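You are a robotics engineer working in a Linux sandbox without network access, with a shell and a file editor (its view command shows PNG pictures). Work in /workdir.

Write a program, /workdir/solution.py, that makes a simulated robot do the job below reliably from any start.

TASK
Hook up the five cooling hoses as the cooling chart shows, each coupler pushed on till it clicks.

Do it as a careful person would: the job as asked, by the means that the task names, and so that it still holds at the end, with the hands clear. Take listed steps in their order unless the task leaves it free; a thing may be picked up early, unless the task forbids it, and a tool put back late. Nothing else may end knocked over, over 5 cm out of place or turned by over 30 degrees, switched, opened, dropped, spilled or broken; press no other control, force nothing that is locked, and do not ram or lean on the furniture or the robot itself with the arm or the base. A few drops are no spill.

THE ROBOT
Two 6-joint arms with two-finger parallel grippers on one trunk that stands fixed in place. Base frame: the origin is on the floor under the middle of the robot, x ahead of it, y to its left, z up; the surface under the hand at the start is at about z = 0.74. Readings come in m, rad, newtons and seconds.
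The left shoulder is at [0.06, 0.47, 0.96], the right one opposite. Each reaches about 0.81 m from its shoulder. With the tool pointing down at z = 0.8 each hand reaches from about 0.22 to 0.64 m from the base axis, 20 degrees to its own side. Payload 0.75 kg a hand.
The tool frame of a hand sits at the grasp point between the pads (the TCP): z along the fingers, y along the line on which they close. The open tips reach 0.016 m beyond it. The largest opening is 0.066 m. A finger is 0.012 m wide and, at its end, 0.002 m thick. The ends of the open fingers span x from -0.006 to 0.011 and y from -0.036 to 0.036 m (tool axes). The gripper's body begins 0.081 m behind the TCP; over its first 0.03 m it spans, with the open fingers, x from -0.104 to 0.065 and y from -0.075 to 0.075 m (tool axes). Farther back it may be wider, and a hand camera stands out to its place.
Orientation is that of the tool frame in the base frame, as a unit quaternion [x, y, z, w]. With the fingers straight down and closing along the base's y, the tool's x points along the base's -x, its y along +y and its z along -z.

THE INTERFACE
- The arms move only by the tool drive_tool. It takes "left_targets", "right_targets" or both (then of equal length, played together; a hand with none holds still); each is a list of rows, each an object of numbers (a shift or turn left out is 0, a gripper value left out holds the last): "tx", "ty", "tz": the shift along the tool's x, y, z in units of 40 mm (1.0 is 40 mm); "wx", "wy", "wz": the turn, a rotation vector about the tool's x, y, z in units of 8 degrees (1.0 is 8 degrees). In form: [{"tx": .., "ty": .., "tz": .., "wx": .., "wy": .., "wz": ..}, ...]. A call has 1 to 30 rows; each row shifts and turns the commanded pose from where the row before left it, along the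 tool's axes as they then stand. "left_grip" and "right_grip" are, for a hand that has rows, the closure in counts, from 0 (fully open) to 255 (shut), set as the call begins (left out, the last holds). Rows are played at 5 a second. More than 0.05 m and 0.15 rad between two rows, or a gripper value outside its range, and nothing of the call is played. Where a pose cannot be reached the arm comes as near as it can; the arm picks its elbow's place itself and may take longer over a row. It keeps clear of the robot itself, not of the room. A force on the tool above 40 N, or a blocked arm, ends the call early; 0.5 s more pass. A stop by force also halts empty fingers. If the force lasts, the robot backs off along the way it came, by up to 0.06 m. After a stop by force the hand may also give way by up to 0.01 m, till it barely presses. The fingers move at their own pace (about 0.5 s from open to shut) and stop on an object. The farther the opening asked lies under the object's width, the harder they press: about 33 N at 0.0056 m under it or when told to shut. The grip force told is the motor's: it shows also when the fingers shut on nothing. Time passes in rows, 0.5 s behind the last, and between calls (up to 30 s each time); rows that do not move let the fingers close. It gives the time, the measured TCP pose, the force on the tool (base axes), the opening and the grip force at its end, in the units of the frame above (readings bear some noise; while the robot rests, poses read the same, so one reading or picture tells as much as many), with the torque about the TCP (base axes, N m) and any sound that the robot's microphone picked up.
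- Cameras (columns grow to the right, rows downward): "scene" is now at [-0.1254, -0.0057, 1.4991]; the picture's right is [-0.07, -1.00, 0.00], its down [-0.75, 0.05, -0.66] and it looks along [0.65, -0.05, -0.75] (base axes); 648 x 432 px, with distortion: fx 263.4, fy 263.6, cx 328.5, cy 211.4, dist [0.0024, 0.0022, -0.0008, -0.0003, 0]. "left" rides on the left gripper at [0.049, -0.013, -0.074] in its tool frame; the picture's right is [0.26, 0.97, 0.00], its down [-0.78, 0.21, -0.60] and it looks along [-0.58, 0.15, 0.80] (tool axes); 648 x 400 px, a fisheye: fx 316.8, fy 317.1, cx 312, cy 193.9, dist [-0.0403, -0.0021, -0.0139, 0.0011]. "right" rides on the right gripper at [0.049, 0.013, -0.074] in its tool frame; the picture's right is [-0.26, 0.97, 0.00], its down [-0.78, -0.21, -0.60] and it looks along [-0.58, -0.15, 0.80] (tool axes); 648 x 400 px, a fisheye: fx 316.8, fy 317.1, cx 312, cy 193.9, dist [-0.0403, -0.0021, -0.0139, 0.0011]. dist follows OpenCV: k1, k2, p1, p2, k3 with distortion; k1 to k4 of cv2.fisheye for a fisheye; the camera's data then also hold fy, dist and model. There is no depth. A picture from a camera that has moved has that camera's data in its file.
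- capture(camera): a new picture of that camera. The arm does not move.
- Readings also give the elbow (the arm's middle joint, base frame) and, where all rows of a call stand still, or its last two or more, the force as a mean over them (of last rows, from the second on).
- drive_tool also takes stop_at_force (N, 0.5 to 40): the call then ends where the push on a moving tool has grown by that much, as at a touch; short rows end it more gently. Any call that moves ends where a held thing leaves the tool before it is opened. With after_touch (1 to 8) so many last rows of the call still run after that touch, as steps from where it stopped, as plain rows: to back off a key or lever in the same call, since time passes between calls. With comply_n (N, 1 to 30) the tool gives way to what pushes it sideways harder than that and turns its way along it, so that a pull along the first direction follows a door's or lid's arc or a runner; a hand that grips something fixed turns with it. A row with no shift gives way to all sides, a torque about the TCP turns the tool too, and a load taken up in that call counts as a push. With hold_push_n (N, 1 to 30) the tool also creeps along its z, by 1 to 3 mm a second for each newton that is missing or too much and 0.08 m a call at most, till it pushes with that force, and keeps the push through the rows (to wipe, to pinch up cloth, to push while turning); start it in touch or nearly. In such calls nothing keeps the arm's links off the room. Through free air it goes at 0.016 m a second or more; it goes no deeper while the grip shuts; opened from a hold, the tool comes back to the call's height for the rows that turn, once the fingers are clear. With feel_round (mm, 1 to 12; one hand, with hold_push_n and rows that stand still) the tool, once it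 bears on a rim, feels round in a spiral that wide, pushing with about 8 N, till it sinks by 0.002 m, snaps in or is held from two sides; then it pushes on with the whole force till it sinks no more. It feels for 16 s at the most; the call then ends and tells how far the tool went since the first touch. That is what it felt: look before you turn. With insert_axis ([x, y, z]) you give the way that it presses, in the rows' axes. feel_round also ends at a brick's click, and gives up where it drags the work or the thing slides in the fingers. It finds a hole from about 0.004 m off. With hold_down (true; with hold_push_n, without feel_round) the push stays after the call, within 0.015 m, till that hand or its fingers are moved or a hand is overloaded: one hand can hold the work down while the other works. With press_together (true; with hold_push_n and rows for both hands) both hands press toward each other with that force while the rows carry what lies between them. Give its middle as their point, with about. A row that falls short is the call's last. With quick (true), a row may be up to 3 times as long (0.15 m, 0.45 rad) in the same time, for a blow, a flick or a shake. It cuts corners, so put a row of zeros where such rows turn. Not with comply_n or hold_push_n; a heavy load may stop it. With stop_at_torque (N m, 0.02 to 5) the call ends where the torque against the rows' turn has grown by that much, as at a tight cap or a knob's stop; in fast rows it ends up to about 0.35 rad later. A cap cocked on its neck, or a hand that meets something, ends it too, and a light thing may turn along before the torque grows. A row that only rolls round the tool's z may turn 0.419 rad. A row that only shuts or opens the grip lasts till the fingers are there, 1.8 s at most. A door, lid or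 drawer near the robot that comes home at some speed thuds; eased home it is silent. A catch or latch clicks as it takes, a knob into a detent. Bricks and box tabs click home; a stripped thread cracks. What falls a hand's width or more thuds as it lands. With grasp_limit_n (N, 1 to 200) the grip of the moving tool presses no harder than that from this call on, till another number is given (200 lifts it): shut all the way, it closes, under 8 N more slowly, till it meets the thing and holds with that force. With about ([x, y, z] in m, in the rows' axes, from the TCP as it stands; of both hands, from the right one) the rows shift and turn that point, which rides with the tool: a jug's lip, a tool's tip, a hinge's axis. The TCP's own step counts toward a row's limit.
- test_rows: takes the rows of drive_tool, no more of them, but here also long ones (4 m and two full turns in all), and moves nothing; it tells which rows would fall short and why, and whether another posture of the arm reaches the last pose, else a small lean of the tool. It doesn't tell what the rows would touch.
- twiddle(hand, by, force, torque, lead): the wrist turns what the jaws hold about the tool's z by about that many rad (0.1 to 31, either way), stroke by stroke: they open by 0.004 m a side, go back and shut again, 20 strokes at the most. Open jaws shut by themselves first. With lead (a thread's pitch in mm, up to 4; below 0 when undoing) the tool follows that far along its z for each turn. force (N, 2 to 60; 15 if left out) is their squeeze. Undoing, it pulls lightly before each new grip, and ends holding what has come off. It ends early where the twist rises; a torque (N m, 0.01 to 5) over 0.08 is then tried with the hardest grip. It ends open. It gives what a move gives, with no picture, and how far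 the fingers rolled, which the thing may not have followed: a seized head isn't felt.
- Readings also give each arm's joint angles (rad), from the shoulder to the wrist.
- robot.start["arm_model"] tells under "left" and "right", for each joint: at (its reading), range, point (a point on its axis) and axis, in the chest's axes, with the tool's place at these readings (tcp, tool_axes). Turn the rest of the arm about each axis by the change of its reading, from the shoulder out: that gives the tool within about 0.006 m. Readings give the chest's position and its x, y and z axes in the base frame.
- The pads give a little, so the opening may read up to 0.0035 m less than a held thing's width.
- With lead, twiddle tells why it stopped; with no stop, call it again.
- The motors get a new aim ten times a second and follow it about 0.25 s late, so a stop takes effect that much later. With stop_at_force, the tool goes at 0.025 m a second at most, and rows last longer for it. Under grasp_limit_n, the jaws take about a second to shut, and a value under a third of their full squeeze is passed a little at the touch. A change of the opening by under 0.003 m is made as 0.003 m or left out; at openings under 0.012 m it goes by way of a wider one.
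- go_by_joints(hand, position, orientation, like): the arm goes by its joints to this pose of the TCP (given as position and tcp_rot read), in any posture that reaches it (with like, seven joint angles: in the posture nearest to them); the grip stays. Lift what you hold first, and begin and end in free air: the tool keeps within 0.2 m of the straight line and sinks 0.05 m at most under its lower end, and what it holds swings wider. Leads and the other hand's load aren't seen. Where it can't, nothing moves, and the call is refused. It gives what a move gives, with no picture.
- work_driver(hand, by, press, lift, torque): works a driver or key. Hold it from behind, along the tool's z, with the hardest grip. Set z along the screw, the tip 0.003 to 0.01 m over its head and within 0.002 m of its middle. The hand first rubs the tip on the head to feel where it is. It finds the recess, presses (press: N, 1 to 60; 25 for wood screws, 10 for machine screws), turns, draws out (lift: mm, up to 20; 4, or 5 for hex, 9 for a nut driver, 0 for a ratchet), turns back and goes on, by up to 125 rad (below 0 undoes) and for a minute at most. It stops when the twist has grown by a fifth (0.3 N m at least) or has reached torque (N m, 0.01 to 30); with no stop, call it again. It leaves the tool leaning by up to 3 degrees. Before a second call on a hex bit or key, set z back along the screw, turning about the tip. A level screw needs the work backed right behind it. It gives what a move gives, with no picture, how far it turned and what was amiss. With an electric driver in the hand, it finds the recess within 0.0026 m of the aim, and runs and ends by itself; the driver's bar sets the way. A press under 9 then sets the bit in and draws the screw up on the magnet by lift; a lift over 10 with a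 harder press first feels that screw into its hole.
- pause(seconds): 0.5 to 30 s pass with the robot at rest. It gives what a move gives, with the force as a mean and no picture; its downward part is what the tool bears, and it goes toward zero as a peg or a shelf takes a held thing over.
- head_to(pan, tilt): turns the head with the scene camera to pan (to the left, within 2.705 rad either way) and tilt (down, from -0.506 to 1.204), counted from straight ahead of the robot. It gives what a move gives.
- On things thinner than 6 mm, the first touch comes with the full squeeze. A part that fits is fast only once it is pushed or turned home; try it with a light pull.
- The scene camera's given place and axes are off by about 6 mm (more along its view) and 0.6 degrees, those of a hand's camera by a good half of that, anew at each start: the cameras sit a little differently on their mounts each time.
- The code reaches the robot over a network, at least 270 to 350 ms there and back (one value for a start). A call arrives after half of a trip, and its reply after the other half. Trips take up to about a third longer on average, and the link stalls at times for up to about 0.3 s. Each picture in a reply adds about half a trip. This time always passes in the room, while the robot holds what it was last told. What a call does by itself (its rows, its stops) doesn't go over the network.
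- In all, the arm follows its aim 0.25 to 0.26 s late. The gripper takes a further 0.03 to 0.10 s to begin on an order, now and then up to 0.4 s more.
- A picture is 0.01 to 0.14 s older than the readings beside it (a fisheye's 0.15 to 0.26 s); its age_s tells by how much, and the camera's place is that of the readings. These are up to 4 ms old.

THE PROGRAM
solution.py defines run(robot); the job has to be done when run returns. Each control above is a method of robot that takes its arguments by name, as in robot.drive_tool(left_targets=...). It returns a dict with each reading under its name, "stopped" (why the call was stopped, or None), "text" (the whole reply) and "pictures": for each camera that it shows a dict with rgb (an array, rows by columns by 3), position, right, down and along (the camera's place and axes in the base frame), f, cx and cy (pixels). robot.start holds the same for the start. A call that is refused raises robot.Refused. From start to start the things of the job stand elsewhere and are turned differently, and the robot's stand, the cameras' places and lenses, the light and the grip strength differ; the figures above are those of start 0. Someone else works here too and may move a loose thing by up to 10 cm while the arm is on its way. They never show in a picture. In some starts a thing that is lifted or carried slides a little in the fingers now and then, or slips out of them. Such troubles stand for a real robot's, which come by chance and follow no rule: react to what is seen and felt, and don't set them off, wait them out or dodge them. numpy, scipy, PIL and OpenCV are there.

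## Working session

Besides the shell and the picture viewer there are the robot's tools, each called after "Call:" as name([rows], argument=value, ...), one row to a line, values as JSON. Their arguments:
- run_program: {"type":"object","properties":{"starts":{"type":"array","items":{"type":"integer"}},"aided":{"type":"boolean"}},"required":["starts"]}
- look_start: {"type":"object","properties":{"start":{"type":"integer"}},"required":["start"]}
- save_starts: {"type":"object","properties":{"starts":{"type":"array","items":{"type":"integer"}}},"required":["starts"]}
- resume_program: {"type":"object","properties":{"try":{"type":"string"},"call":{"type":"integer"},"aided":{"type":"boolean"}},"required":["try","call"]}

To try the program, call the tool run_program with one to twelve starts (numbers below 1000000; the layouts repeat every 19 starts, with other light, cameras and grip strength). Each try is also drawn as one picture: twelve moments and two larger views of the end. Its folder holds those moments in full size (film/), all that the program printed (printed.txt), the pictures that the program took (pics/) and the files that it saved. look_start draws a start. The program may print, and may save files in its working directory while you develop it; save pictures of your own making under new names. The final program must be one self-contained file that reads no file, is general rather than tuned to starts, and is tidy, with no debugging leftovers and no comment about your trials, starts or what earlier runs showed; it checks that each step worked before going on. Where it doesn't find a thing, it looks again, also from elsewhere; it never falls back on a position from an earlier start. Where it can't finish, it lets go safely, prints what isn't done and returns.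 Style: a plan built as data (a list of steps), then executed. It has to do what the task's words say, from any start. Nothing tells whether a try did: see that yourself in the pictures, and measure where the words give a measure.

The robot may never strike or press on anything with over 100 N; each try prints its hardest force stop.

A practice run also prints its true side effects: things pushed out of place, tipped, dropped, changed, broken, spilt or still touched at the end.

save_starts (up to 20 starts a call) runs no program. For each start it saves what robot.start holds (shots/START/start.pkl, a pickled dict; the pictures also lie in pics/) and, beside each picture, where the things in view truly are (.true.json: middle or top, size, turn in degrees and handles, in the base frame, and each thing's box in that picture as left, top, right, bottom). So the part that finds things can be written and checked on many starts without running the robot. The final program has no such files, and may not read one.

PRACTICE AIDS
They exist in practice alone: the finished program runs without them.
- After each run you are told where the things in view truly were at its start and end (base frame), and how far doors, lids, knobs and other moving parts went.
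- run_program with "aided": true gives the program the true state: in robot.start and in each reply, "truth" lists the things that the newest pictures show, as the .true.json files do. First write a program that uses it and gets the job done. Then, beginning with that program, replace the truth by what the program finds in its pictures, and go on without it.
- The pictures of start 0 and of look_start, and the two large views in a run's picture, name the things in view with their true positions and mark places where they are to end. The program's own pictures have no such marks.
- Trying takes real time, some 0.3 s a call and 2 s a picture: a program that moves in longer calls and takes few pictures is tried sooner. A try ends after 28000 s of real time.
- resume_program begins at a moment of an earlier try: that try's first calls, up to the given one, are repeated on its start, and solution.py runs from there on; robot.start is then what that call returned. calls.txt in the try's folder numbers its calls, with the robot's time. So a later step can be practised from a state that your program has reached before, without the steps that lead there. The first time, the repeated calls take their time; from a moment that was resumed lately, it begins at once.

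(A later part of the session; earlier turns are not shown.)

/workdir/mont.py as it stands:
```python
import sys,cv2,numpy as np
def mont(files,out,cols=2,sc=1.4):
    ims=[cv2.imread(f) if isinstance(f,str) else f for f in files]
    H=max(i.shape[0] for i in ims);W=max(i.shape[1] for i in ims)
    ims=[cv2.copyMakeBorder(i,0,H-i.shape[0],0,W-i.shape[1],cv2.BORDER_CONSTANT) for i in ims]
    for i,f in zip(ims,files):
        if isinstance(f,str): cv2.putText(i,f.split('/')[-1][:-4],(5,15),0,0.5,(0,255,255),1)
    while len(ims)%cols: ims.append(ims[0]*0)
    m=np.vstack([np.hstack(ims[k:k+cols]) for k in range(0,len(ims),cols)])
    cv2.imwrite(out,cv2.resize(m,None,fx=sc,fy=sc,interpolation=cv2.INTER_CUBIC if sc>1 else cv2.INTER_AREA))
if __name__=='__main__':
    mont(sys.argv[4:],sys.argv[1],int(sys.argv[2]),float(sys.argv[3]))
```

```bash
cd /workdir && cmp solution.py final_v5.py && echo same && wc -l solution.py && cat runs/030_start101/printed.txt | head -40 && ls runs/030_start101/pics | sed -n 1,400p | tr '\n' ' ' | cut -c1-3000
```

```text
same
1699 solution.py
pick: the coupler isn't where it lay
pick: the coupler isn't where it lay
pick: the coupler isn't where it lay
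pick: the coupler isn't where it lay
pick: the coupler isn't where it lay
All five hoses are hooked up as the chart shows.
000_left.json 000_left.png 000_right.json 000_right.png 000_scene.json 000_scene.png 005_scene.json 005_scene.png 008_left.json 008_left.png 013_left.json 013_left.png 019_right.json 019_right.png 023_right.json 023_right.png 027_scene.json 027_scene.png 030_left.json 030_left.png 032_left.json 032_left.png 056_scene.json 056_scene.png 059_right.json 059_right.png 061_right.json 061_right.png 074_right.json 074_right.png 076_right.json 076_right.png 102_scene.json 102_scene.png 104_right.json 104_right.png 111_scene.json 111_scene.png 113_right.json 113_right.png 120_scene.json 120_scene.png 122_right.json 122_right.png 129_scene.json 129_scene.png 131_right.json 131_right.png 138_scene.json 138_scene.png 140_right.json 140_right.png 147_scene.json 147_scene.png 149_right.json 149_right.png 151_right.json 151_right.png 169_scene.json 169_scene.png 171_right.json 171_right.png 173_right.json 173_right.png 180_right.json 180_right.png 182_right.json 182_right.png 208_scene.json 208_scene.png 210_right.json 210_right.png 212_right.json 212_right.png 224_right.json 224_right.png 227_right.json 227_right.png 249_scene.json 249_scene.png 251_right.json 251_right.png 253_right.json 253_right.png 267_scene.json 267_scene.png 269_left.json 269_left.png 271_left.json 271_left.png 277_left.json 277_left.png 279_left.json 279_left.png 302_scene.json 302_scene.png 304_left.json 304_left.png 306_left.json 306_left.png 324_scene.json 324_scene.png 326_right.json 326_right.png 328_right.json 328_right.png 339_right.json 339_right.png 341_right.json 341_right.png 363_scene.json 363_scene.png 365_right.json 365_right.png 367_right.json 367_right.png 373_right.json 373_right.png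 375_right.json 375_right.png 398_scene.json 398_scene.png 400_left.json 400_left.png 402_left.json 402_left.png 414_left.json 414_left.png 416_left.json 416_left.png 438_scene.json 438_scene.png 440_left.json 440_left.png 442_left.json 442_left.png 448_left.json 448_left.png 450_left.json 450_left.png 471_scene.json 471_scene.png 473_left.json 473_left.png 475_left.json 475_left.png 485_left.json 485_left.png 487_left.json 487_left.png 508_scene.json 508_scene.png 510_left.json 510_left.png 512_left.json 512_left.png 518_left.json 518_left.png 520_left.json 520_left.png 543_scene.json 543_scene.png 
```

```bash
cd /workdir && mkdir -p v && P=runs/030_start101/pics && python3 mont.py v/m.png 2 1 $P/102_scene.png $P/104_right.png $P/113_right.png $P/140_right.png $P/147_scene.png $P/149_right.png; ls -la v/m.png
```

```text
-rw-r--r-- 1 agent agent 2220290 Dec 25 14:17 v/m.png
```

View /workdir/v/m.png

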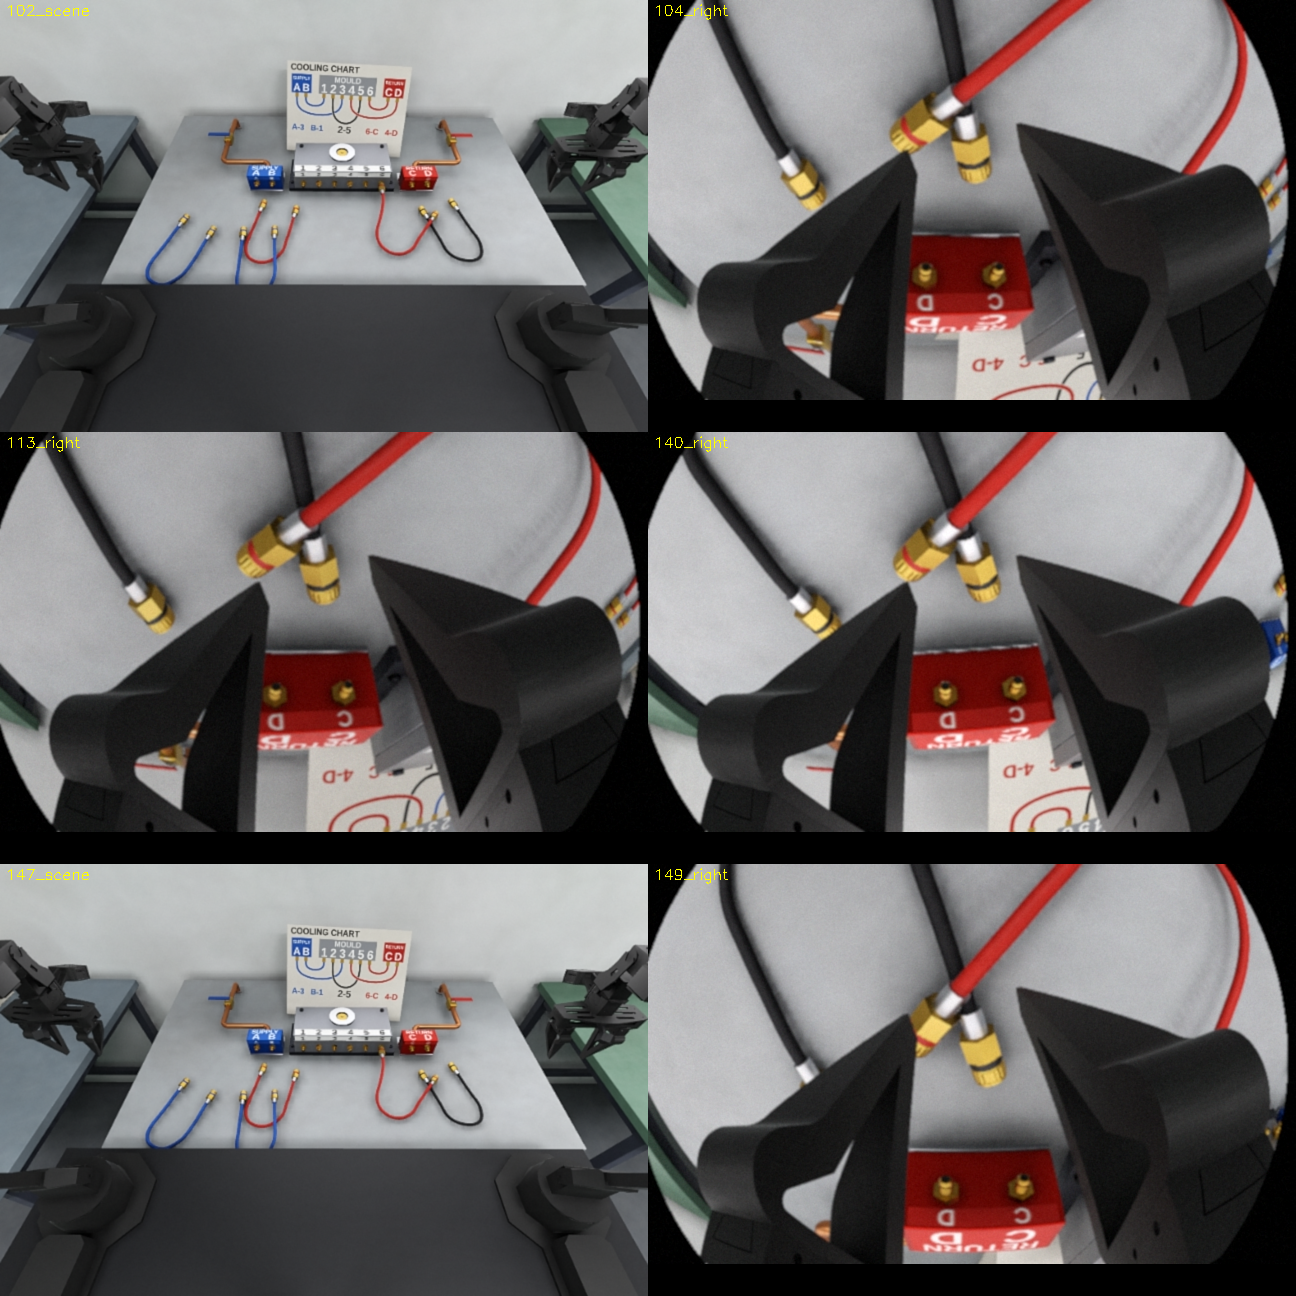

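```bash
cd /workdir && cat src/i_job.py
```

```text
# ----------------------------------------------------------------------- job

HEAD_POSES = ((0, 0.9), (0.25, 0.8), (-0.25, 0.8), (0, 1.05))
MOST_MOVES = 60
AIMS = ((0, -1), (0, -1), (0, -3), (0, 1), (2, -1), (-2, -1))   # mm to the side of a nipple and over it


def rocking(force, size):
    """Pushes, as forces along a nipple, to its side and up, that rock a coupler which binds."""
    return [(force, aside * size, up * size) for aside, up in ((0, -1), (0, 1), (1, 0), (-1, 0))]


ENTERING = [(force, 0, 0) for force in (6, 9, 12, 15)] + rocking(10, 4) + rocking(14, 7)
SEATING = [(force, 0, 0) for force in (12, 15, 18, 20, 22)] + rocking(20, 4) + rocking(23, 7) + [(25, 0, 0)]


class Job:
    def __init__(self, robot):
        self.robot = robot
        self.hands = [Hand(robot, side) for side in SIDES]
        self.rig = self.chart = self.head = self.eye = None
        self.failures = []      # (hand, the port or the coupler's place, pitch)
        self.sightings = []     # couplers that looked different from near by, since anything was last moved
        self.shifts = []        # for each time that a hose was laid down, how many ports were taken

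    # -------------------------------------------------------------- looking

    def stand_clear(self):
        for hand in self.hands:
            hand.park()

    def scene(self, head):
        self.stand_clear()
        if head != self.head:
            self.head = head
            self.robot.head_to(pan=head[0], tilt=head[1])
        view = View(self.robot.capture(camera="scene")["pictures"]["scene"])
        if self.eye:
            view.camera = view.camera.at(self.eye.place, self.eye.axes).carried(view.camera.place, view.camera.axes)
        return view

    def views(self):
        """Views of the table: from the head, turned several ways, then from above through the hands."""
        yield from map(self.scene, HEAD_POSES)
        for across, hand in itertools.product((0.12, 0.38), self.hands):
            self.stand_clear()
            hand.jump(np.array([self.rig.place[0] - 0.23, across * SIDES[hand.side], TABLE + 0.24]), leaning(-0.25))
            yield hand.look()

    def read_chart(self):
        for view in map(self.scene, HEAD_POSES):
            self.rig = find_rig(view)
            self.chart = self.rig and read_chart(view, self.rig)
            if self.chart:
                self.eye = align_scene(view, self.rig)
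                return
        raise Trouble("the mould and its chart weren't found")

    def calibrate(self, hand):
        """Finds how far the hand truly is from where it is read."""
        hand.find_mount()
        hand.grip(OPEN)
        for across, back, up in ((0.14, 0.09, 0.05), (0.18, 0.12, 0.07), (0.1, 0.1, 0.04)):
            pose = self.rig.point([-back, across * SIDES[hand.side], PORT_HEIGHT + up]), self.rig.axes @ leaning(0.5)
            hand.move((pose[0] + 0.04 * Z, pose[1]), pose)
            if hand.sight(hand.look(), self.rig, FAR_DRIFT):
                return hand.park()
        raise Trouble(f"the {hand.side} camera doesn't show the mould")

    def inspect(self):
        """Checks by sight that each hose of the chart runs from the one of its ports to the other."""
        unseen = {(a, b) for _, a, b in self.chart}
        for view in map(self.scene, HEAD_POSES):
            unseen -= {tuple(hose.ports) for hose in Planner(self, view).hoses if hose.doubt < 0.5}
            if not unseen:
                return
        raise Trouble("no hose shows between " + ", ".join(f"{a} and {b}" for a, b in sorted(unseen)))

    # ------------------------------------------------------------- handling

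    def recognise(self, view, coupler):
        """A coupler that lies on the table or on a hose, as a hand's view shows it."""
        def off(c):
            return np.linalg.norm(c.place - coupler.place)

        self.rig.hide_in(view)
        fits = []
        for level in (LYING, LYING + 0.013):
            seen = TableMap(view, coupler.place - 0.08, coupler.place + 0.08, level).couplers(COLOURS * 3)
            fits += [fit_coupler(view, c, (0.01, 0.006, 0.006, 0.15, 0.1), WIDE_SEARCH, ((0, 0), (-0.007, 0)))
                     for c in seen + [coupler] if off(c) < 0.03]
            found = max((c for c in fits if c.score > 0.5 and off(c) < 0.03),
                        key=lambda c: c.score - 10 * off(c), default=None)
            if found and found.score > 0.7:
                break
        if not found:
            raise Trouble("the coupler isn't where it lay")
        if found.colour != coupler.colour or abs(wrap(found.yaw - coupler.yaw)) > 0.5:
            self.sightings.append(found)
            raise Trouble("the coupler looks different from near by")
        return found

    def pick(self, hand, coupler, pitch):
        """Homes in on a lying coupler with two looks, takes it by its ferrule and raises it."""
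        self.failures.append((hand, coupler.place, pitch))
        far = grasp_poses(coupler, pitch)[0]
        hand.closure = AJAR
        hand.move((far[0] + 0.07 * Z, far[1]), far, step=0.035)
        coupler = self.recognise(hand.look(), coupler)
        hand.closure = NARROW
        hand.move(grasp_poses(coupler, pitch)[1], step=0.015, learn=0.5)
        coupler = fit_coupler(hand.look(), coupler, (0.003, 0.003, 0.003, 0.05, 0.08), WIDE_SEARCH)
        if coupler.score < 0.45:
            raise Trouble("the coupler has moved")
        slanted = pitch + np.clip(coupler.rise, -0.15, 0.15)
        if hand.strain(grasp_poses(coupler, slanted)[1:]) < 2:
            pitch = slanted
        _, near, (place, axes) = grasp_poses(coupler, pitch)
        back = -frame(coupler.yaw)[:, 0]
        hand.closure, self.sightings = SLIT, []
        hand.move((place + 0.3 * (near[0] - place), axes), step=0.01, learn=0.7)
        for behind in (0, 0.003):
            hand.move((place + behind * back, axes), step=0.005)
            hand.grip(SHUT)
            if hand.holds():
                break
            hand.grip(NARROW)
        else:
            raise Trouble("the fingers didn't close on the ferrule")
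        hand.grasp = Grasp(coupler, pitch)
        out = place + back * (0.006 + 0.025 * ramp(self.rig.local(coupler.point(MOUTH))[0], -0.045, -0.02))
        hand.move((out + 0.006 * Z, axes), (np.r_[out[:2], CARRY + 0.015], axes), step=0.012)
        self.failures.pop()

    def lift(self, hand, hose):
        """Raises the held end till the hose hangs clear of the others."""
        middle = np.mean([c.place for c in hose.loose] + [hose.path.mean(0)], axis=0)
        inward = unit((hand.arm.shoulder - middle) * [1, 1, 0])
        options = [hanging(hand, hand.grasp, middle + inward * d) for d in np.arange(0, 0.2, 0.025)]
        _, place, axes = min(enumerate(options), key=lambda option: option[1][0] + 0.3 * option[0])[1]
        hand.move(hand.grasp.tool(place + 0.07 * Z, axes), step=0.018)

    def let_down(self, hand, landing, end):
        """Sets the hanging end down on its spot and lays the hose out till the held end is at end."""
        _, place, axes = hanging(hand, hand.grasp, landing.place)
        hand.move(hand.grasp.tool(place + 0.07 * Z, axes), step=0.014)
        self.robot.pause(seconds=1)
        turning = turn_of(self.rig.axes @ axes.T)
        way = [(place + (end - place) * [t, t ** 1.5, t] - X * 0.12 * t * (1 - t), turn(turning * t) @ axes)
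               for t in np.linspace(0, 1, 5)]
        hand.move(*[hand.grasp.tool(*pose) for pose in way], step=0.015)

    def put_down(self, hand, spot):
        hand.move(hand.grasp.tool(np.r_[spot.place[:2], CARRY], spot.axes), step=0.015, learn=0.7)
        hand.move(hand.grasp.tool(spot.place + 0.006 * Z, spot.axes), step=0.012)
        self.shifts.append(len(self.rig.taken))
        self.let_go(hand)

    def let_go(self, hand):
        """Opens a little to back out among other things, then fully, so that nothing stays between the fingers."""
        hand.grasp = None
        hand.grip(NARROW)
        place, axes = hand.pose
        away = place + 0.02 * Z - 0.015 * axes[:, 2]
        hand.move((away, axes), step=0.015)
        hand.grip(OPEN)
        hand.move((away + 0.04 * Z - 0.02 * axes[:, 2], axes), step=0.015)

    def plug(self, hand, port):
        """Lines the held coupler up with a nipple by sight and pushes it on; a miss is tried again a little aside."""
        rig, grasp = self.rig, hand.grasp
        far, near, _ = port_places(rig, port)
        self.failures.append((hand, port, grasp.pitch))

        def axes():
            strain, roll = port_roll(hand, grasp, rig, port)
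            if strain == np.inf:
                raise Trouble("the coupler sits too askew in the fingers")
            return rig.axes @ frame(0, 0, roll)

        hand.move(grasp.tool(far, axes()), step=0.015, learn=0.5)
        view = hand.look()
        hand.see_held(view)
        hand.sight(view, rig, FAR_DRIFT)
        for aside, up in AIMS:
            hand.move(grasp.tool(near, axes()), step=0.012, learn=0.5)
            view = hand.look()
            if hand.see_held(view) and hand.sight(view, rig, NEAR_DRIFT):
                if self.push_on(hand, rig.port(port) + rig.axes @ [0, aside, up] / 1000, axes()):
                    rig.taken[port] = grasp.coupler.colour
                    self.failures.pop()
                    return self.let_go(hand)
        raise Trouble(f"the coupler doesn't go onto port {port}")

    def push_on(self, hand, root, axes):
        """Pushes the held coupler along a nipple. Tells whether it clicked; if not, it is drawn off again."""
        def at(along):
            return hand.grasp.tool(root + axes[:, 0] * along, axes)

        def depth():
            return (hand.load[0] - root) @ axes[:, 0]

        def astray():
            return np.linalg.norm(np.cross(hand.load[0] - root, axes[:, 0])) > 0.008

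        def push(force, aside=0, up=0):
            ahead = min(depth() + 0.002 * np.sign(force), SEATED + 0.012)
            return hand.press(at(ahead), self.rig.axes @ [force, aside, up])

        def work(pushes, done):
            """Pushes till done() holds; after an overload it goes on more gently, after a second one it stops."""
            most = np.inf
            for force, aside, up in pushes:
                free = push(min(force, most), aside, up)
                if done() or astray() or (not free and most < np.inf):
                    break
                most = most if free else force - 3
            return done()

        def clicked():
            return "snap" in hand.sounds

        for before in (0.015, 0.011, 0.007, 0.003):
            hand.move(at(TOUCH - before), step=0.004, learn=0.6)
        hand.move(at(TOUCH + 0.001), step=0.003)
        hand.sounds = ""
        for force in (0.1, 2, 4):
            push(force)
        first = depth()
        entered = work(ENTERING, lambda: clicked() or depth() > first + 0.0025) and not astray()
        if entered and not clicked():
            work(SEATING, clicked)
        push(6)
        if clicked():
            push(0)
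            return True
        for pull in (2, 5, 8, 12):
            push(-pull)
            if depth() < TOUCH + 0.001:
                break
        hand.move(at(TOUCH - 0.015), step=0.005)
        return False

    def lower(self, hand):
        """Brings whatever the hand still holds down to the table, clear of the rig."""
        hand.grip(SHUT)
        if hand.gap > 0.004:
            place, axes = hand.load
            place[0] = min(place[0], self.rig.place[0] - 0.09)
            poses = [hand.grasp.tool(np.r_[place[:2], z], frame(heading(axes[:, 0])))
                     for z in (min(place[2], CARRY + 0.1), LYING + 0.012)]
            hand.grasp = None
            hand.move(*poses, step=0.012)

    # ---------------------------------------------------------------- plan

    def execute(self, steps):
        """Does a list of (step, arguments). Tells whether all went well; trouble is printed and ends the list."""
        try:
            for step, *arguments in steps:
                getattr(self, step)(*arguments)
        except (Trouble, ValueError, self.robot.Refused) as trouble:
            print(f"{step}: {trouble}")
            return False
        return True

    def release(self, hand):
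        """Lets go safely after trouble."""
        if hand.grasp:
            self.execute([("lower", hand)])
        self.execute([("let_go", hand)])

    def todo(self):
        return [(a, b) for _, a, b in self.chart if a not in self.rig.taken or b not in self.rig.taken]

    def choose(self):
        """The next move by the first view that shows one. Failing that, another hose is begun."""
        planners = []
        for view in self.views():
            planners.append(Planner(self, view))
            move = planners[-1].next_move()
            if move.hand:
                return move
        return planners[0].begin()

    def hook_up(self):
        """Looks and moves, over and over, till every port has its coupler."""
        for _ in range(MOST_MOVES):
            move = self.choose()
            self.stand_clear()
            if not move.hand:
                raise Trouble("no way was found to go on")
            if not self.execute([(step, move.hand, *arguments) for step, *arguments in move.steps]):
                self.release(move.hand)
            if not self.todo():
                return
        raise Trouble("too many moves went wrong")


def run(robot):
    job = Job(robot)
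    plan = [("read_chart",), *[("calibrate", hand) for hand in job.hands], ("hook_up",), ("inspect",)]
    done = job.execute(plan)
    job.execute([("stand_clear",)])
    if done:
        print("All five hoses are hooked up as the chart shows.")
    elif not job.chart:
        print("Not done: no hose is hooked up.")
    else:
        print("Not done:", ", ".join(f"{a}-{b}" for a, b in job.todo()) or "the check by sight")
```

```bash
cd /workdir && cat src/z_debug.py && cat t_recog.py && cat dev.py kp.py && cat build.sh
```

```text
# ---- development only
import pickle, os, traceback, time
np.set_printoptions(suppress=True, linewidth=200, precision=4)
_D = dict(n=0, t=0.0, log=[], pics=0, truth=None, calls=0)
def _say(*a):
    with open("dbg.txt", "a") as f: print(f"[{_D['calls']} {_D['t']:.0f}s p{_D['pics']}]", *a, file=f)
def _mm(v): return (np.asarray(v) * 1000).round(1).tolist()
def _dg(v): return np.degrees(v).round(1).tolist()
def _c(c): return c if not isinstance(c, Coupler) else f"{'?brk'[c.colour]}{_mm(c.place)} yaw{_dg(c.yaw)} rise{_dg(c.rise)} roll{_dg(c.roll)} s{c.score:.2f}"
class _Robot:
    def __init__(s, r): s.r = r; s.start = r.start; s.Refused = r.Refused
    def __getattr__(s, name):
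        def call(**kw):
            r = getattr(s.r, name)(**kw); _D["calls"] += 1
            _D["t"] = r.get("time_s", _D["t"]); _D["last"] = r
            if name == "capture": _D["pics"] += 1
            if r.get("truth"): _D["truth"] = r["truth"]
            if r.get("stopped"): _say("STOPPED", r["stopped"])
            if r.get("heard"): _say("HEARD", r["heard"])
            return r
        return call
def _wrap(owner, name, after=None, before=None):
    f = owner[name] if isinstance(owner, dict) else getattr(owner, name)
    def g(*a, **k):
        if before: before(*a, **k)
        try: r = f(*a, **k)
        except Trouble as e:
            _say("TROUBLE in", name, e); raise
        if after: after(r, *a, **k)
        return r
    owner.__setitem__(name, g) if isinstance(owner, dict) else setattr(owner, name, g)
def _overlay(view, camera, ol, name):
    im = cv2.resize(np.asarray(view.camera.picture["rgb"])[..., ::-1].copy(), None, fx=2, fy=2, interpolation=cv2.INTER_CUBIC)
    px, n = normals(camera, ol[0], ol[1]); off, st, cl = view.edges(px, n, ol[2], 2.5)
    for p, o, s, c in zip(px, off, st, cl):
        if np.abs(p).max() < 2000: cv2.circle(im, tuple(np.round(((p + .5) * 2 - .5) * 8).astype(int).tolist()), 10, (255, 255, 0) if not c else (0, 255, 0) if s > .5 and abs(o) < 1.2 else (255, 0, 255), -1, cv2.LINE_AA, 3)
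    cv2.imwrite(f"d{_D['pics']:03d}_{name}.jpg", im)
def _keep(name, view, **k):
    pic = dict(view.camera.picture); pic["rgb"] = cv2.imencode(".png", np.asarray(pic["rgb"]))[1]
    with open("keep.pkl", "ab") as f: pickle.dump(dict(name=name, n=_D["pics"], pic=pic, eye=(view.camera.place, view.camera.axes), clear=np.packbits(view.clear > 0), truth=_D["last"].get("truth"), **k), f)
def _fc(r, view, guess, *a, **k):
    eye = view.camera; cam = eye.at(r.axes.T @ (eye.place - r.place), r.axes.T @ eye.axes)
    _overlay(view, cam, outline(sorted(coupler_parts(r.colour), key=lambda p: abs(p[0][:, 0].mean() - cam.place[0])), cam.place, -cam.place, .012), "c")
    _keep("coupler", view, guess=vars(guess), found=vars(r)); _say("  fit", _c(r))
def _fh(r, view, rig, place, *a):
    eye = view.camera; T = turn(r.x[3:]); cam = rig.seen_by(eye.at(place + r.x[:3] + T @ (eye.place - place), T @ eye.axes))
    _overlay(view, cam, rig.outline(cam.place), "r"); _keep("rig", view, rig=(rig.place, rig.yaw, dict(rig.taken)), place=place, x=r.x)
    _say("  rig", _mm(r.x[:3]), _dg(r.x[3:]), round(r.share(), 2))
def _drawplan(P, hoses, sc=1.2):
    m = np.clip(P.maps[..., [1, 0, 2]] + P.maps[..., [0]] * [0, 0, 1] + P.maps[..., [3]] * .6 + ~P.clear[..., None] * .15, 0, 1)
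    im = cv2.resize((m[::-1, ::-1] * 255).astype(np.uint8), None, fx=sc, fy=sc); H, W = P.clear.shape
    f = lambda p: np.round((np.array([W, H]) - .5 - ((np.asarray(p)[..., :2] - P.low) / CELL)[..., ::-1]) * sc - .5).astype(np.int32)
    for h in hoses:
        if h.path is not None: cv2.polylines(im, [f(h.path)], False, (0, 255, 0), 1)
        for e in h.ends:
            if isinstance(e, Coupler): cv2.arrowedLine(im, tuple(f(e.point(TAIL)).tolist()), tuple(f(e.point(.03)).tolist()), (255, 0, 255), 1)
    return im
def _e(e): return e if not isinstance(e, Coupler) else (*(e.place[:2] * 1000).round().astype(int).tolist(), int(np.degrees(e.yaw)))
def _hs(hoses): return " ".join(f"{'?brk'[h.colour]}{[_e(e) for e in h.ends]}{'' if h.doubt < .01 else round(float(h.doubt), 2)}".replace(" ", "") for h in hoses)
def _planner(r, p, *a):
    table, hoses = p.table, p.hoses
    cv2.imwrite(f"d{_D['pics']:03d}_plan.jpg", _drawplan(table, hoses))
    _say("survey", _hs(hoses))
def _ms(m): return f"{m.cost:.1f} {m.hand and m.hand.side} " + " ".join(f"{s[0]}:{','.join(str(round(np.degrees(a)) if isinstance(a, float) else _e(a)) for a in s[1:] if isinstance(a, (Coupler, str, float)))}".replace(" ", "") for s in m.steps)
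def _hide(rig, view):
    if not view.camera.fisheye: _keep("scene", view, rig=(rig.place, rig.yaw, dict(rig.taken)), hands=[(h.shift, h.twist) for h in _D["job"].hands])
def _miss(h, pose): return _mm(h.pose[0] - pose[0]), _dg(turn_of(h.pose[1] @ pose[1].T))
_G = globals()
_wrap(_G, "fit_coupler", _fc); _wrap(_G, "fit_hand", _fh)
_wrap(_G, "mount_of", lambda r, v, n, g: _say("mount", _mm(r[0].place - n.place), round(r[1], 2)))
_wrap(Rig, "hide_in", before=_hide)
_wrap(Planner, "__init__", _planner)
_wrap(Planner, "next_move", lambda r, p: _say("MOVE", len(p.shifts), _ms(r)))
_wrap(Job, "read_chart", lambda r, j: (_D.update(job=j), _say("rig", j.rig.place, _dg(j.rig.yaw), j.chart)))
_wrap(Job, "pick", lambda r, j, h, *a: _say("picked gap", h.gap))
for _n in ("lift", "let_down", "put_down", "release"): _wrap(Job, _n, before=lambda *a, _n=_n: _say("  " + _n))
_wrap(Job, "plug", before=lambda j, h, p: _say("PLUG", p, h.side, np.round(port_roll(h, h.grasp, j.rig, p), 2), "lever", round(abs(j.rig.port(p)[1] - h.arm.shoulder[1]), 3)))
_wrap(Job, "push_on", lambda r, *a: _say("pushed", r), lambda j, h, root, *a: _D.update(root=root, rig=j.rig))
_wrap(Hand, "move", lambda r, h, *p, **k: _say("    move", *_miss(h, p[-1]), h.gap, _mm(h.trim)))
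_wrap(Hand, "grip", lambda r, h, c: _say("    grip", c, h.gap))
_wrap(Hand, "press", lambda r, h, p, f: _say("    press" if r else "    press OVER", round(f[0]), _mm((h.load[0] - _D["root"]) @ _D["rig"].axes), _miss(h, p)[1], _D["last"][h.side + "_wrist_force"], h.gap, f[1:].round()))
_print = print
def print(*a, **k):
    if "file" in k: return _print(*a, **k)
    _say("PRINT", *a)
    if str(a[0])[:3] in ("All", "Not", "Tra") or len(str(a[0])) > 300: _print(*a)
_run = run
def run(robot):
    t = time.process_time()
    try: _run(_Robot(robot))
    except Exception:
        _say(traceback.format_exc()); print(traceback.format_exc()[-600:])
    _say("end, cpu", round(time.process_time() - t))
exec(open('dev.py').read());exec(open('kp.py').read().split('keep\n')[1])
from plans import keep
import sys,types,re
n=bad=0
for d in sorted(sum([glob.glob(a) for a in sys.argv[1:]],[])):
    firsts={int(l.split(']')[0].split('p')[-1])+1 for l in open(d+'/dbg.txt') if 'MOVE' in l and 'pick' in l}
    ks=list(keep(d));rig=None
    groups={}
    for k in ks:
        if k['name']=='scene': rig=krig(k)
        if k['name']=='coupler' and k['n'] in firsts: groups.setdefault(k['n'],[]).append((k,rig))
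    for nn,g in list(groups.items())[:22]:
        k,rig=g[-1];c=Coupler(**k['guess']);v=kview(k)
        old=max((Coupler(**a['found']) for a,_ in g),key=lambda f:f.score-10*np.linalg.norm(f.place-c.place))
        job=types.SimpleNamespace(rig=rig,sightings=[])
        try: f=Job.recognise(job,v,c);msg=''
        except Trouble as e: f=None;msg=str(e)
        n+=1
        if f is None or np.linalg.norm(f.place-old.place)>.002:
            bad+=1;print(d,nn,msg,'old',old.place.round(3),round(old.score,2),old.colour,'new',f and (f.place.round(3),round(f.score,2)),[(s.colour,s.place.round(3),round(s.yaw,2),round(s.score,2)) for s in job.sightings],round(c.yaw,2),flush=True)
print(n,bad)
import glob,pickle
src=''.join(open(f).read() for f in sorted(glob.glob('/workdir/src/[a-y]_*.py')) if 'hand0' not in f)
open('/tmp/lib.py','w').write(src)
exec(compile(src,'/tmp/lib.py','exec'))
from mont import mont
from zoom import zoom
np.set_printoptions(suppress=True,linewidth=170,precision=4)
def rpose(r,s): return np.array(r[s+'_position']),Rotation.from_quat(r[s+'_tcp_rot']).as_matrix()
def draw(view,camera,ol,sc=3,roi=None,im=None):
    im=np.asarray(view.camera.picture['rgb'])[...,::-1].copy()
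    px,n=normals(camera,ol[0],ol[1])
    off,st,cl=view.edges(px,n,ol[2],2.5)
    if roi is None: roi=(0,0,im.shape[1],im.shape[0])
    if np.isscalar(roi):
        c=np.median(px,0).astype(int);x0=int(np.clip(c[0]-roi,0,im.shape[1]-2*roi));y0=int(np.clip(c[1]-roi,0,im.shape[0]-2*roi));roi=(x0,y0,x0+2*roi,y0+2*roi)
    im=zoom(im,*roi,sc,0,1.3)
    for p,o,s,c in zip(px,off,st,cl):
        q=((p-roi[:2]+.5)*sc-.5)
        cv2.circle(im,tuple(np.round(q*8).astype(int).tolist()),10,(255,255,0) if not c else (0,255,0) if s>.5 and abs(o)<1.2 else (255,0,255),-1,cv2.LINE_AA,3)
    return im
def drawplan(P,hoses,sc=1.5):
    m=np.clip(P.maps[...,[1,0,2]]+P.maps[...,[0]]*[0,0,1]+P.maps[...,[3]]*.6+~P.clear[...,None]*.15,0,1)
    im=cv2.resize((m[::-1,::-1]*255).astype(np.uint8),None,fx=sc,fy=sc);H,W=P.clear.shape
    f=lambda p:np.round((np.array([W,H])-.5-((np.asarray(p)[...,:2]-P.low)/CELL)[...,::-1])*sc-.5).astype(np.int32)
    for h in hoses:
        cv2.polylines(im,[f(h.path)],False,(0,255,0),1)
        for e in h.ends:
            if isinstance(e,Coupler): cv2.arrowedLine(im,tuple(f(e.point(TAIL)).tolist()),tuple(f(e.point(.03)).tolist()),(255,0,255),1)
    return im
import glob,pickle,cv2,numpy as np
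from plans import keep
def kview(k):
    pic=dict(k['pic']);pic['rgb']=cv2.imdecode(pic['rgb'],1);v=View(pic);v.camera=v.camera.at(*k['eye'])
    v.clear=np.unpackbits(k['clear'])[:v.clear.size].reshape(v.clear.shape).astype(np.float32);return v
def krig(k):
    r=Rig(*k['rig'][:2]);r.taken=dict(k['rig'][2]);return r
#!/bin/bash
cd /workdir
if [ "$1" = final ]; then cat src/[a-y]_*.py > solution.py; else cat src/[a-z]_*.py > solution.py; fi
python3 -c "import solution" && wc -l solution.py
```

```bash
cd /workdir && cat src/h_moves.py
```

```text
# ------------------------------------------------------------- choosing moves

PITCHES = np.radians([20, 25, 15, 30, 10, 40, 0])    # at the first, the fingers bear flat on the hexagon
ROLLS = np.radians([0, 10, 20, 30])
TOUCH = NIPPLE_TIP - MOUTH      # where a coupler's middle is when its mouth reaches the nipple
CARRY = TABLE + 0.08            # a coupler at this height passes over those that are plugged in
DETOUR = 4.0                    # the cost of taking hold once more
SPARES = (-0.51, -0.45, -0.39, -0.29, -0.19, -0.12, -0.06, 0, 0.06, 0.12, 0.19, 0.29, 0.39, 0.45, 0.51)
TABLE_SIDE, STAND_FRONT, STAND_TOP = 0.64, 0.18, 0.84
GRIPPER = np.vstack([box([0, 0.01], [-0.015, 0, 0.015], [0.016]), box([-0.014, 0.016], [-0.028, 0, 0.028], [-0.02]),
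                     box([-0.028, 0.029], [-0.04, 0, 0.04], [-0.05]),
                     box([0.03, 0.072], [-0.04, 0.04], [-0.09, -0.056]),
                     box([-0.104, -0.02, 0.065], [-0.075, 0, 0.075], [-0.081])])


def grasp_poses(coupler, pitch):
    """The tool poses for a far look, a near look and the grasp."""
    level = frame(coupler.yaw)
    axes = level @ leaning(pitch)
    place = coupler.point(GRIP_AT) - axes @ PADS
    return [(place + level @ offset, axes) for offset in ([-0.03, 0, 0.06], [-0.01, 0, 0.028], [0, 0, 0])]


def port_places(rig, port):
    """A coupler's places for a far look, for a near look and on the nipple."""
    far = np.r_[rig.port(port, TOUCH - 0.045)[:2], CARRY]
    return far, rig.port(port, TOUCH - 0.02) - 0.007 * Z, rig.port(port, SEATED)


def port_roll(hand, grasp, rig, port):
    """The least strain of plugging in at a port, and the roll about the nipple that gives it."""
    return min((hand.strain([grasp.tool(place, rig.axes @ frame(0, 0, roll)) for place in port_places(rig, port)])
                + 3 * roll ** 2, roll) for roll in -SIDES[hand.side] * ROLLS)


def hanging(hand, grasp, spot):
    """The least strain, and the held coupler's place and axes, to hang the hose's other end just over a spot."""
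    yaw, options = 0.8 * heading(spot - hand.arm.shoulder), []
    for rise in np.radians([55, 68, 40]) - grasp.pitch + grasp.coupler.rise:
        place = np.r_[spot[:2], TABLE + 0.39 + 0.052 * rise] + frame(yaw)[:, 0] * (0.098 - 0.045 * rise)
        poses = [grasp.tool(place + up * Z, frame(yaw, rise)) for up in (0.07, -0.05)]
        unease = abs(hand.arm.stretch(*poses[0]) - 0.85)
        options.append((unease, hand.strain(poses) + 0.1 * len(options), place, frame(yaw, rise)))
    return min(options, key=lambda option: (option[1], option[0]))[1:]


def bow(colour, a, b, reach):
    """A hose that leaves two couplers straight and bends round between them."""
    t = np.linspace(0, 1, 50)[:, None]
    path = ((1 - t) ** 3 * a.point(TAIL) + 3 * t * (1 - t) ** 2 * a.point(-reach)
            + 3 * t * t * (1 - t) * b.point(-reach) + t ** 3 * b.point(TAIL))
    path[:, 2] = TABLE + 0.005 + (path[:, 2] - TABLE - 0.005) * np.abs(2 * t[:, 0] - 1)
    return Hose(colour, [a, b], path)


def hanging_end(put, side, width=0.105):
    """How the far end of a hose comes to lie when it is let down so far to one side of the end that is put down."""
    return Coupler(put.colour, put.place + frame(put.yaw) @ [-0.04, side * width, 0], put.yaw + side * 3 * width)


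def span(entry):
    return PORTS[entry[1]] - PORTS[entry[2]]


def cramping(entry, other):
    """From 0 to 1, how little room the hose of another entry leaves between this entry's ports."""
    inside = [PORTS[port] for port in other[1:] if PORTS[entry[2]] < PORTS[port] < PORTS[entry[1]]]
    return ramp(np.diff(sorted(inside + [PORTS[port] for port in entry[1:]])).max(), 0.2, 0.1) if inside else 0.0


def touching(hose, other):
    return ramp(np.linalg.norm(hose.points()[:, None, :2] - other.points()[:, :2], axis=-1).min(), 0.04, 0.01)


def crowding(coupler, points, slack=0.0):
    """How much things are in the fingers' way at a coupler; slack is how far off it may yet come to lie."""
    x, y, _ = ((points - coupler.point(GRIP_AT)) @ frame(coupler.yaw)).T
    height, front = points[:, 2] - TABLE, 0.045 if slack else 0.014
    room = np.max([np.abs(y) - 0.016 - 0.35 * height, x - front, -x - 0.014 - 0.8 * height], axis=0).min(initial=1)
    return 6 * ramp(room - 0.0045, 0.008 + slack, -0.008) ** 2


def least_costs(options, ends, carry, hinder, conflict):
    """For each way that the hoses can lie, the least cost of moving them all to ends, one at a time.

    Hose i can lie at the places options[i]. Taking it by its end e from place p to place d costs carry[e, p, d],
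    and for each other hose at a place q, hinder[e, p, q] and conflict[d, q] more.
    """
    grid = np.ix_(*options)
    costs, before = np.where(sum(~ends[at] for at in grid), np.inf, 0).astype(np.float32), None
    while not np.array_equal(costs, before):
        before = costs
        for i, at in enumerate(grid):
            others = grid[:i] + grid[i + 1:]
            then = costs + sum(conflict[at, other] for other in others)
            for e in (0, 1):
                ways = (carry[e, at, d] + then.take([k], i) for k, d in enumerate(options[i]))
                onward = functools.reduce(np.minimum, ways)
                costs = np.minimum(costs, onward + sum(hinder[e, at, other] for other in others))
    return costs


@dataclass
class Move:
    """What one hand does with one coupler, as a list of (step, arguments)."""
    cost: float = np.inf
    hand: Hand = None
    steps: tuple = ()


def cheapest(moves):
    return min([Move(), *moves], key=lambda move: move.cost)


class Planner:
    """Chooses the next move for the hoses as they lie.

    A hose is lifted by one end till it hangs free, and let down in front of its ports with that end going onto
    the first one; then its other end is plugged in. Loose hoses that it would cover are first laid aside, and
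    one that is out of the right hand's reach is laid where that hand gets at it.
    """

    def __init__(self, job, view):
        self.rig, self.chart, self.hands = job.rig, job.chart, job.hands
        self.failures, self.shifts = job.failures, job.shifts
        self.rig.hide_in(view)
        self.table = TableMap(view, (0.14, self.rig.place[1] - TABLE_SIDE), self.rig.place[:2] + [0.1, TABLE_SIDE])
        self.hoses = find_hoses(self.table, view.camera, self.rig, self.chart, job.sightings)
        self.ways = list(itertools.product(self.hands, PITCHES))
        self.plugs = {(*way, port): self.plugging(*way, port) for way in self.ways for port in PORTS}

    def lying(self, back, across, yaw=0.0):
        return Coupler(BRASS, self.rig.point([-back, across, LYING - TABLE]), self.rig.yaw + yaw)

    def resting(self, port, side, back, width):
        """How the free end of a hose that is on a port lies at ease, so far back and so far to one side."""
        return self.lying(back, PORTS[port] + side * width, side * (0.35 + 6 * (back - 0.11) + 2.5 * (width - 0.1)))

    def obstacles(self, hoses):
        seated = [self.rig.port(port, along) for port in self.rig.taken for along in (-0.05, -0.04, -0.03, -0.02)]
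        return np.vstack([np.zeros((0, 3))] + [hose.points() for hose in hoses] + seated)

    def reach(self, hand, coupler, pitch):
        """The cost of having the fingers at a lying coupler; infinite if the gripper would meet rig or stand."""
        poses = grasp_poses(coupler, pitch)
        points = np.vstack([place + GRIPPER @ axes.T for place, axes in poses])
        x, y, z = self.rig.local(points).T
        on_rig = (np.abs(y) < 0.315) & (((x > -0.026) & (z > 0.03) & (z < 0.06)) | ((x > -0.006) & (z < 0.1)))
        on_stand = (points[:, 0] < STAND_FRONT + 0.015) & (points[:, 2] < STAND_TOP + 0.015)
        return np.inf if (on_rig | on_stand).any() else hand.strain(poses) + 2 * (pitch - PITCHES[0]) ** 2

    def picking(self, hand, hose, coupler, pitch):
        """The cost of taking a coupler as it lies, leaving other hoses out of account."""
        own = Hose(hose.colour, [c for c in hose.loose if c is not coupler], hose.path_from(coupler)[10:]).points()
        failed = [(who, how) for who, place, how in self.failures
                  if not isinstance(place, str) and np.linalg.norm(place[:2] - coupler.place[:2]) < 0.015]
        mistrust = len(failed) ** 2 + 2 * failed.count((hand, pitch))
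        return self.reach(hand, coupler, pitch) + crowding(coupler, own) + mistrust

    def plugging(self, hand, pitch, port):
        lever, off_flat = abs(self.rig.port(port)[1] - hand.arm.shoulder[1]), abs(np.degrees(pitch - PITCHES[0]))
        if lever > 0.53 or off_flat > 11:
            return np.inf
        failed = sum(who is hand and isinstance(what, str) and what == port for who, what, _ in self.failures)
        strain = port_roll(hand, Grasp(self.lying(0, 0), pitch), self.rig, port)[0]
        return strain + 9 * ramp(lever, 0.45, 0.52) ** 2 + 0.025 * off_flat ** 2 + 1.5 * failed

    def onward(self, spot, port):
        """The cost of taking a coupler from a spot where it is yet to be laid to a port."""
        return min((self.plugs[hand, pitch, port] + self.reach(hand, spot, pitch) for hand in self.hands
                    for pitch in PITCHES[:3] if self.plugs[hand, pitch, port] < np.inf), default=np.inf)

    def finish(self, hose, port):
        """Takes the free end of a hose that is plugged in to its port, or to where another grasp can."""
        coupler, first = hose.loose[0], hose.ports[0]
        others = self.obstacles(other for other in self.hoses if other is not hose)
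        picks = [(self.picking(hand, hose, coupler, pitch), hand, pitch) for hand, pitch in self.ways]
        moves = [Move(cost + self.plugs[hand, pitch, port], hand, (("pick", coupler, pitch), ("plug", port)))
                 for cost, hand, pitch in picks if hose.doubt < 0.2]
        detour = DETOUR * (1 + self.shifts.count(len(self.rig.taken)))
        if cheapest(moves).cost < detour:
            return cheapest(moves)
        for back, width in itertools.product((0.09, 0.12, 0.15), np.arange(0.09, 0.25, 0.025)):
            spot = self.resting(first, np.sign(PORTS[port] - PORTS[first]), back, width)
            if np.linalg.norm(spot.place - coupler.place) > 0.02:
                then = detour + crowding(spot, others, 0.008) + self.onward(spot, port) + 2 * abs(width - 0.12)
                moves += [Move(cost + then + self.reach(hand, spot, pitch), hand,
                               (("pick", coupler, pitch), ("put_down", spot)))
                          for cost, hand, pitch in picks if cost + then < np.inf]
        return cheapest(moves)

    def taking(self, hose, side, fixed):
        """For each hand and pitch, the cost and steps of lifting a hose by the end from which it bends to this side."""
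        coupler = hose.end(side)
        cost = crowding(coupler, fixed, self.slack(hose)) + 2 * DETOUR * (hose.opens(coupler) != side)
        return [(cost + self.picking(hand, hose, coupler, pitch), (("pick", coupler, pitch), ("lift", hose)))
                for hand, pitch in self.ways]

    def laying(self, hose, side, fixed):
        """Likewise, of making a lifted hose lie as this one does."""
        x, y, _ = self.rig.local(hose.end(side).place)
        put = self.lying(-x - 0.02, y + side * 0.007)
        free = hanging_end(put, side)
        cost = crowding(put, fixed, 0.008) + 4 * max(abs(y) - 0.45, 0)
        return [(cost + self.reach(hand, put, pitch) + hanging(hand, Grasp(put, pitch), free.place)[0],
                 (("let_down", free, np.r_[put.place[:2], CARRY]), ("put_down", put))) for hand, pitch in self.ways]

    def starting(self, entry, side, fixed):
        """Likewise, of letting a lifted hose down before an entry's ports and plugging the held end in."""
        first, second = entry[1:][::-side]
        spots, options = [], []
        for back, width in itertools.product((0.07, 0.095), np.arange(0.08, min(span(entry) + 0.035, 0.21), 0.02)):
            likely, worse = (self.resting(first, side, back + 0.05 + d, 0.065 + 0.43 * width - d) for d in (0, 0.015))
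            onward = np.mean([min(self.onward(spot, second), 3 * DETOUR) for spot in (likely, worse)])
            spots.append((crowding(likely, fixed, 0.02) + onward + 2 * abs(width - 0.12),
                          hanging_end(self.lying(back, PORTS[first]), side, width)))
        for hand, pitch in self.ways:
            plug = self.plugs[hand, pitch, first]
            cost, spot = min([(plug + cost + hanging(hand, Grasp(spot, pitch), spot.place)[0], spot)
                              for cost, spot in spots if plug < np.inf], key=lambda way: way[0], default=(np.inf, None))
            options.append((cost, (("let_down", spot, port_places(self.rig, first)[0]), ("plug", first))))
        return options

    def slack(self, hose):
        return 0.0 if hose in self.hoses else 0.015

    def spare(self, across):
        """A hose as it would lie if laid aside there."""
        back = np.clip(self.rig.place[0] - 0.41, 0.09, 0.145)
        return bow(BRASS, *[self.lying(back, across + side * 0.052, side * 0.2) for side in (1, -1)], 0.25)

    def connected(self, entry):
        """The hose of a chart entry as it will hang."""
        ends = [Coupler(entry[0], self.rig.port(port, SEATED), self.rig.yaw) for port in entry[1:]]
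        return bow(entry[0], *ends, 0.28 - 0.25 * span(entry))

    def buried(self, hose, other):
        """From 0 to 1, how surely a loose hose lies under another one if both are there."""
        if other in self.hoses:
            return lies_under(self.table, hose, other) if hose in self.hoses else 0.0
        return touching(hose, other) * (1.0 if hose in self.hoses else 0.5)

    def covering(self, entry, hose):
        """From 0 to 1, how far a hose reaches into the U that a chart entry's hose will form."""
        x, y, _ = self.rig.local(hose.points()).T
        half = span(entry) / 2
        bend = SEATED + TAIL - (HOSE_LENGTH - np.pi * half) / 2
        clear = np.hypot(np.maximum(bend - x, 0), y - PORTS[entry[2]] - half).min() - half
        return ramp(clear - 2 * self.slack(hose), 0.02, -0.015)

    def begin(self):
        """The first move of the cheapest way to hook up the hoses that are on no port yet."""
        entries, loose = [entry for entry in self.chart if not set(entry[1:]) & set(self.rig.taken)], []
        for hose in sorted(self.hoses, key=lambda hose: -len(hose.loose)):
            wanted = sum(entry[0] == hose.colour for entry in entries)
            if not hose.ports and sum(other.colour == hose.colour for other in loose) < wanted:
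                loose.append(hose)
        if not loose:
            return Move()
        fixed = self.obstacles(hose for hose in self.hoses if hose not in loose)
        spares = [self.spare(across) for across in SPARES]
        places = loose + spares + [self.connected(entry) for entry in entries]
        first_spare, first_end = len(loose), len(loose + spares)
        never = [(np.inf, ())] * len(self.ways)
        leave = [[self.taking(hose, side, fixed) for hose in loose + spares] + [never] * len(entries)
                 for side in (-1, 1)]
        arrive = [[never] * len(loose) + [self.laying(hose, side, fixed) for hose in spares]
                  + [self.starting(entry, side, fixed) for entry in entries] for side in (-1, 1)]
        leaving, arriving = (np.array([[[cost for cost, _ in ways] for ways in row] for row in table], np.float32)
                             for table in (leave, arrive))
        carry = leaving[:, :, None] + arriving[:, None]
        carry[:, :, first_spare:first_end] += DETOUR + max(len(self.shifts) - 5, 0)

        hinder = np.array([[[crowding(hose.end(side), other.points(), self.slack(hose)) for other in places]
                            for hose in places] for side in (-1, 1)], np.float32)
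        conflict = hinder.mean(0)
        for (p, hose), (q, other) in itertools.permutations(enumerate(loose + spares), 2):
            hinder[:, p, q] += 5 * self.buried(hose, other)
            conflict[p, q] += 1.5 * touching(hose, other)
        for p, entry in enumerate(entries, first_end):
            conflict[p] = ([3 * DETOUR * self.covering(entry, hose) for hose in loose + spares]
                           + [4.5 * cramping(entry, other) for other in entries])
        np.fill_diagonal(conflict, np.inf)

        options = [[i] + [p for p in range(first_spare, len(places)) if places[p].colour in (BRASS, hose.colour)]
                   for i, hose in enumerate(loose)]
        costs = least_costs(options, np.arange(len(places)) >= first_end, carry.min(-1), hinder, conflict)
        moves = []
        for i, e in itertools.product(range(len(loose)), (0, 1)):
            others = np.delete(np.arange(len(loose)), i)
            for k, p in enumerate(options[i]):
                w, then = carry[e, i, p].argmin(), costs[tuple(k * (j == i) for j in range(len(loose)))]
                moves.append(Move(carry[e, i, p, w] + hinder[e, i, others].sum() + conflict[p, others].sum() + then,
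                                  self.ways[w][0], leave[e][i][w][1] + arrive[e][p][w][1]))
        return cheapest(moves)

    def next_move(self):
        """The best move toward the chart; a hose that is plugged in at one end comes first."""
        waiting = {port: other for _, a, b in self.chart for port, other in ((a, b), (b, a))
                   if port in self.rig.taken and other not in self.rig.taken}
        if not waiting:
            return self.begin()
        return cheapest(self.finish(hose, waiting[hose.ports[0]]) for hose in self.hoses if hose.ports and hose.loose)
```

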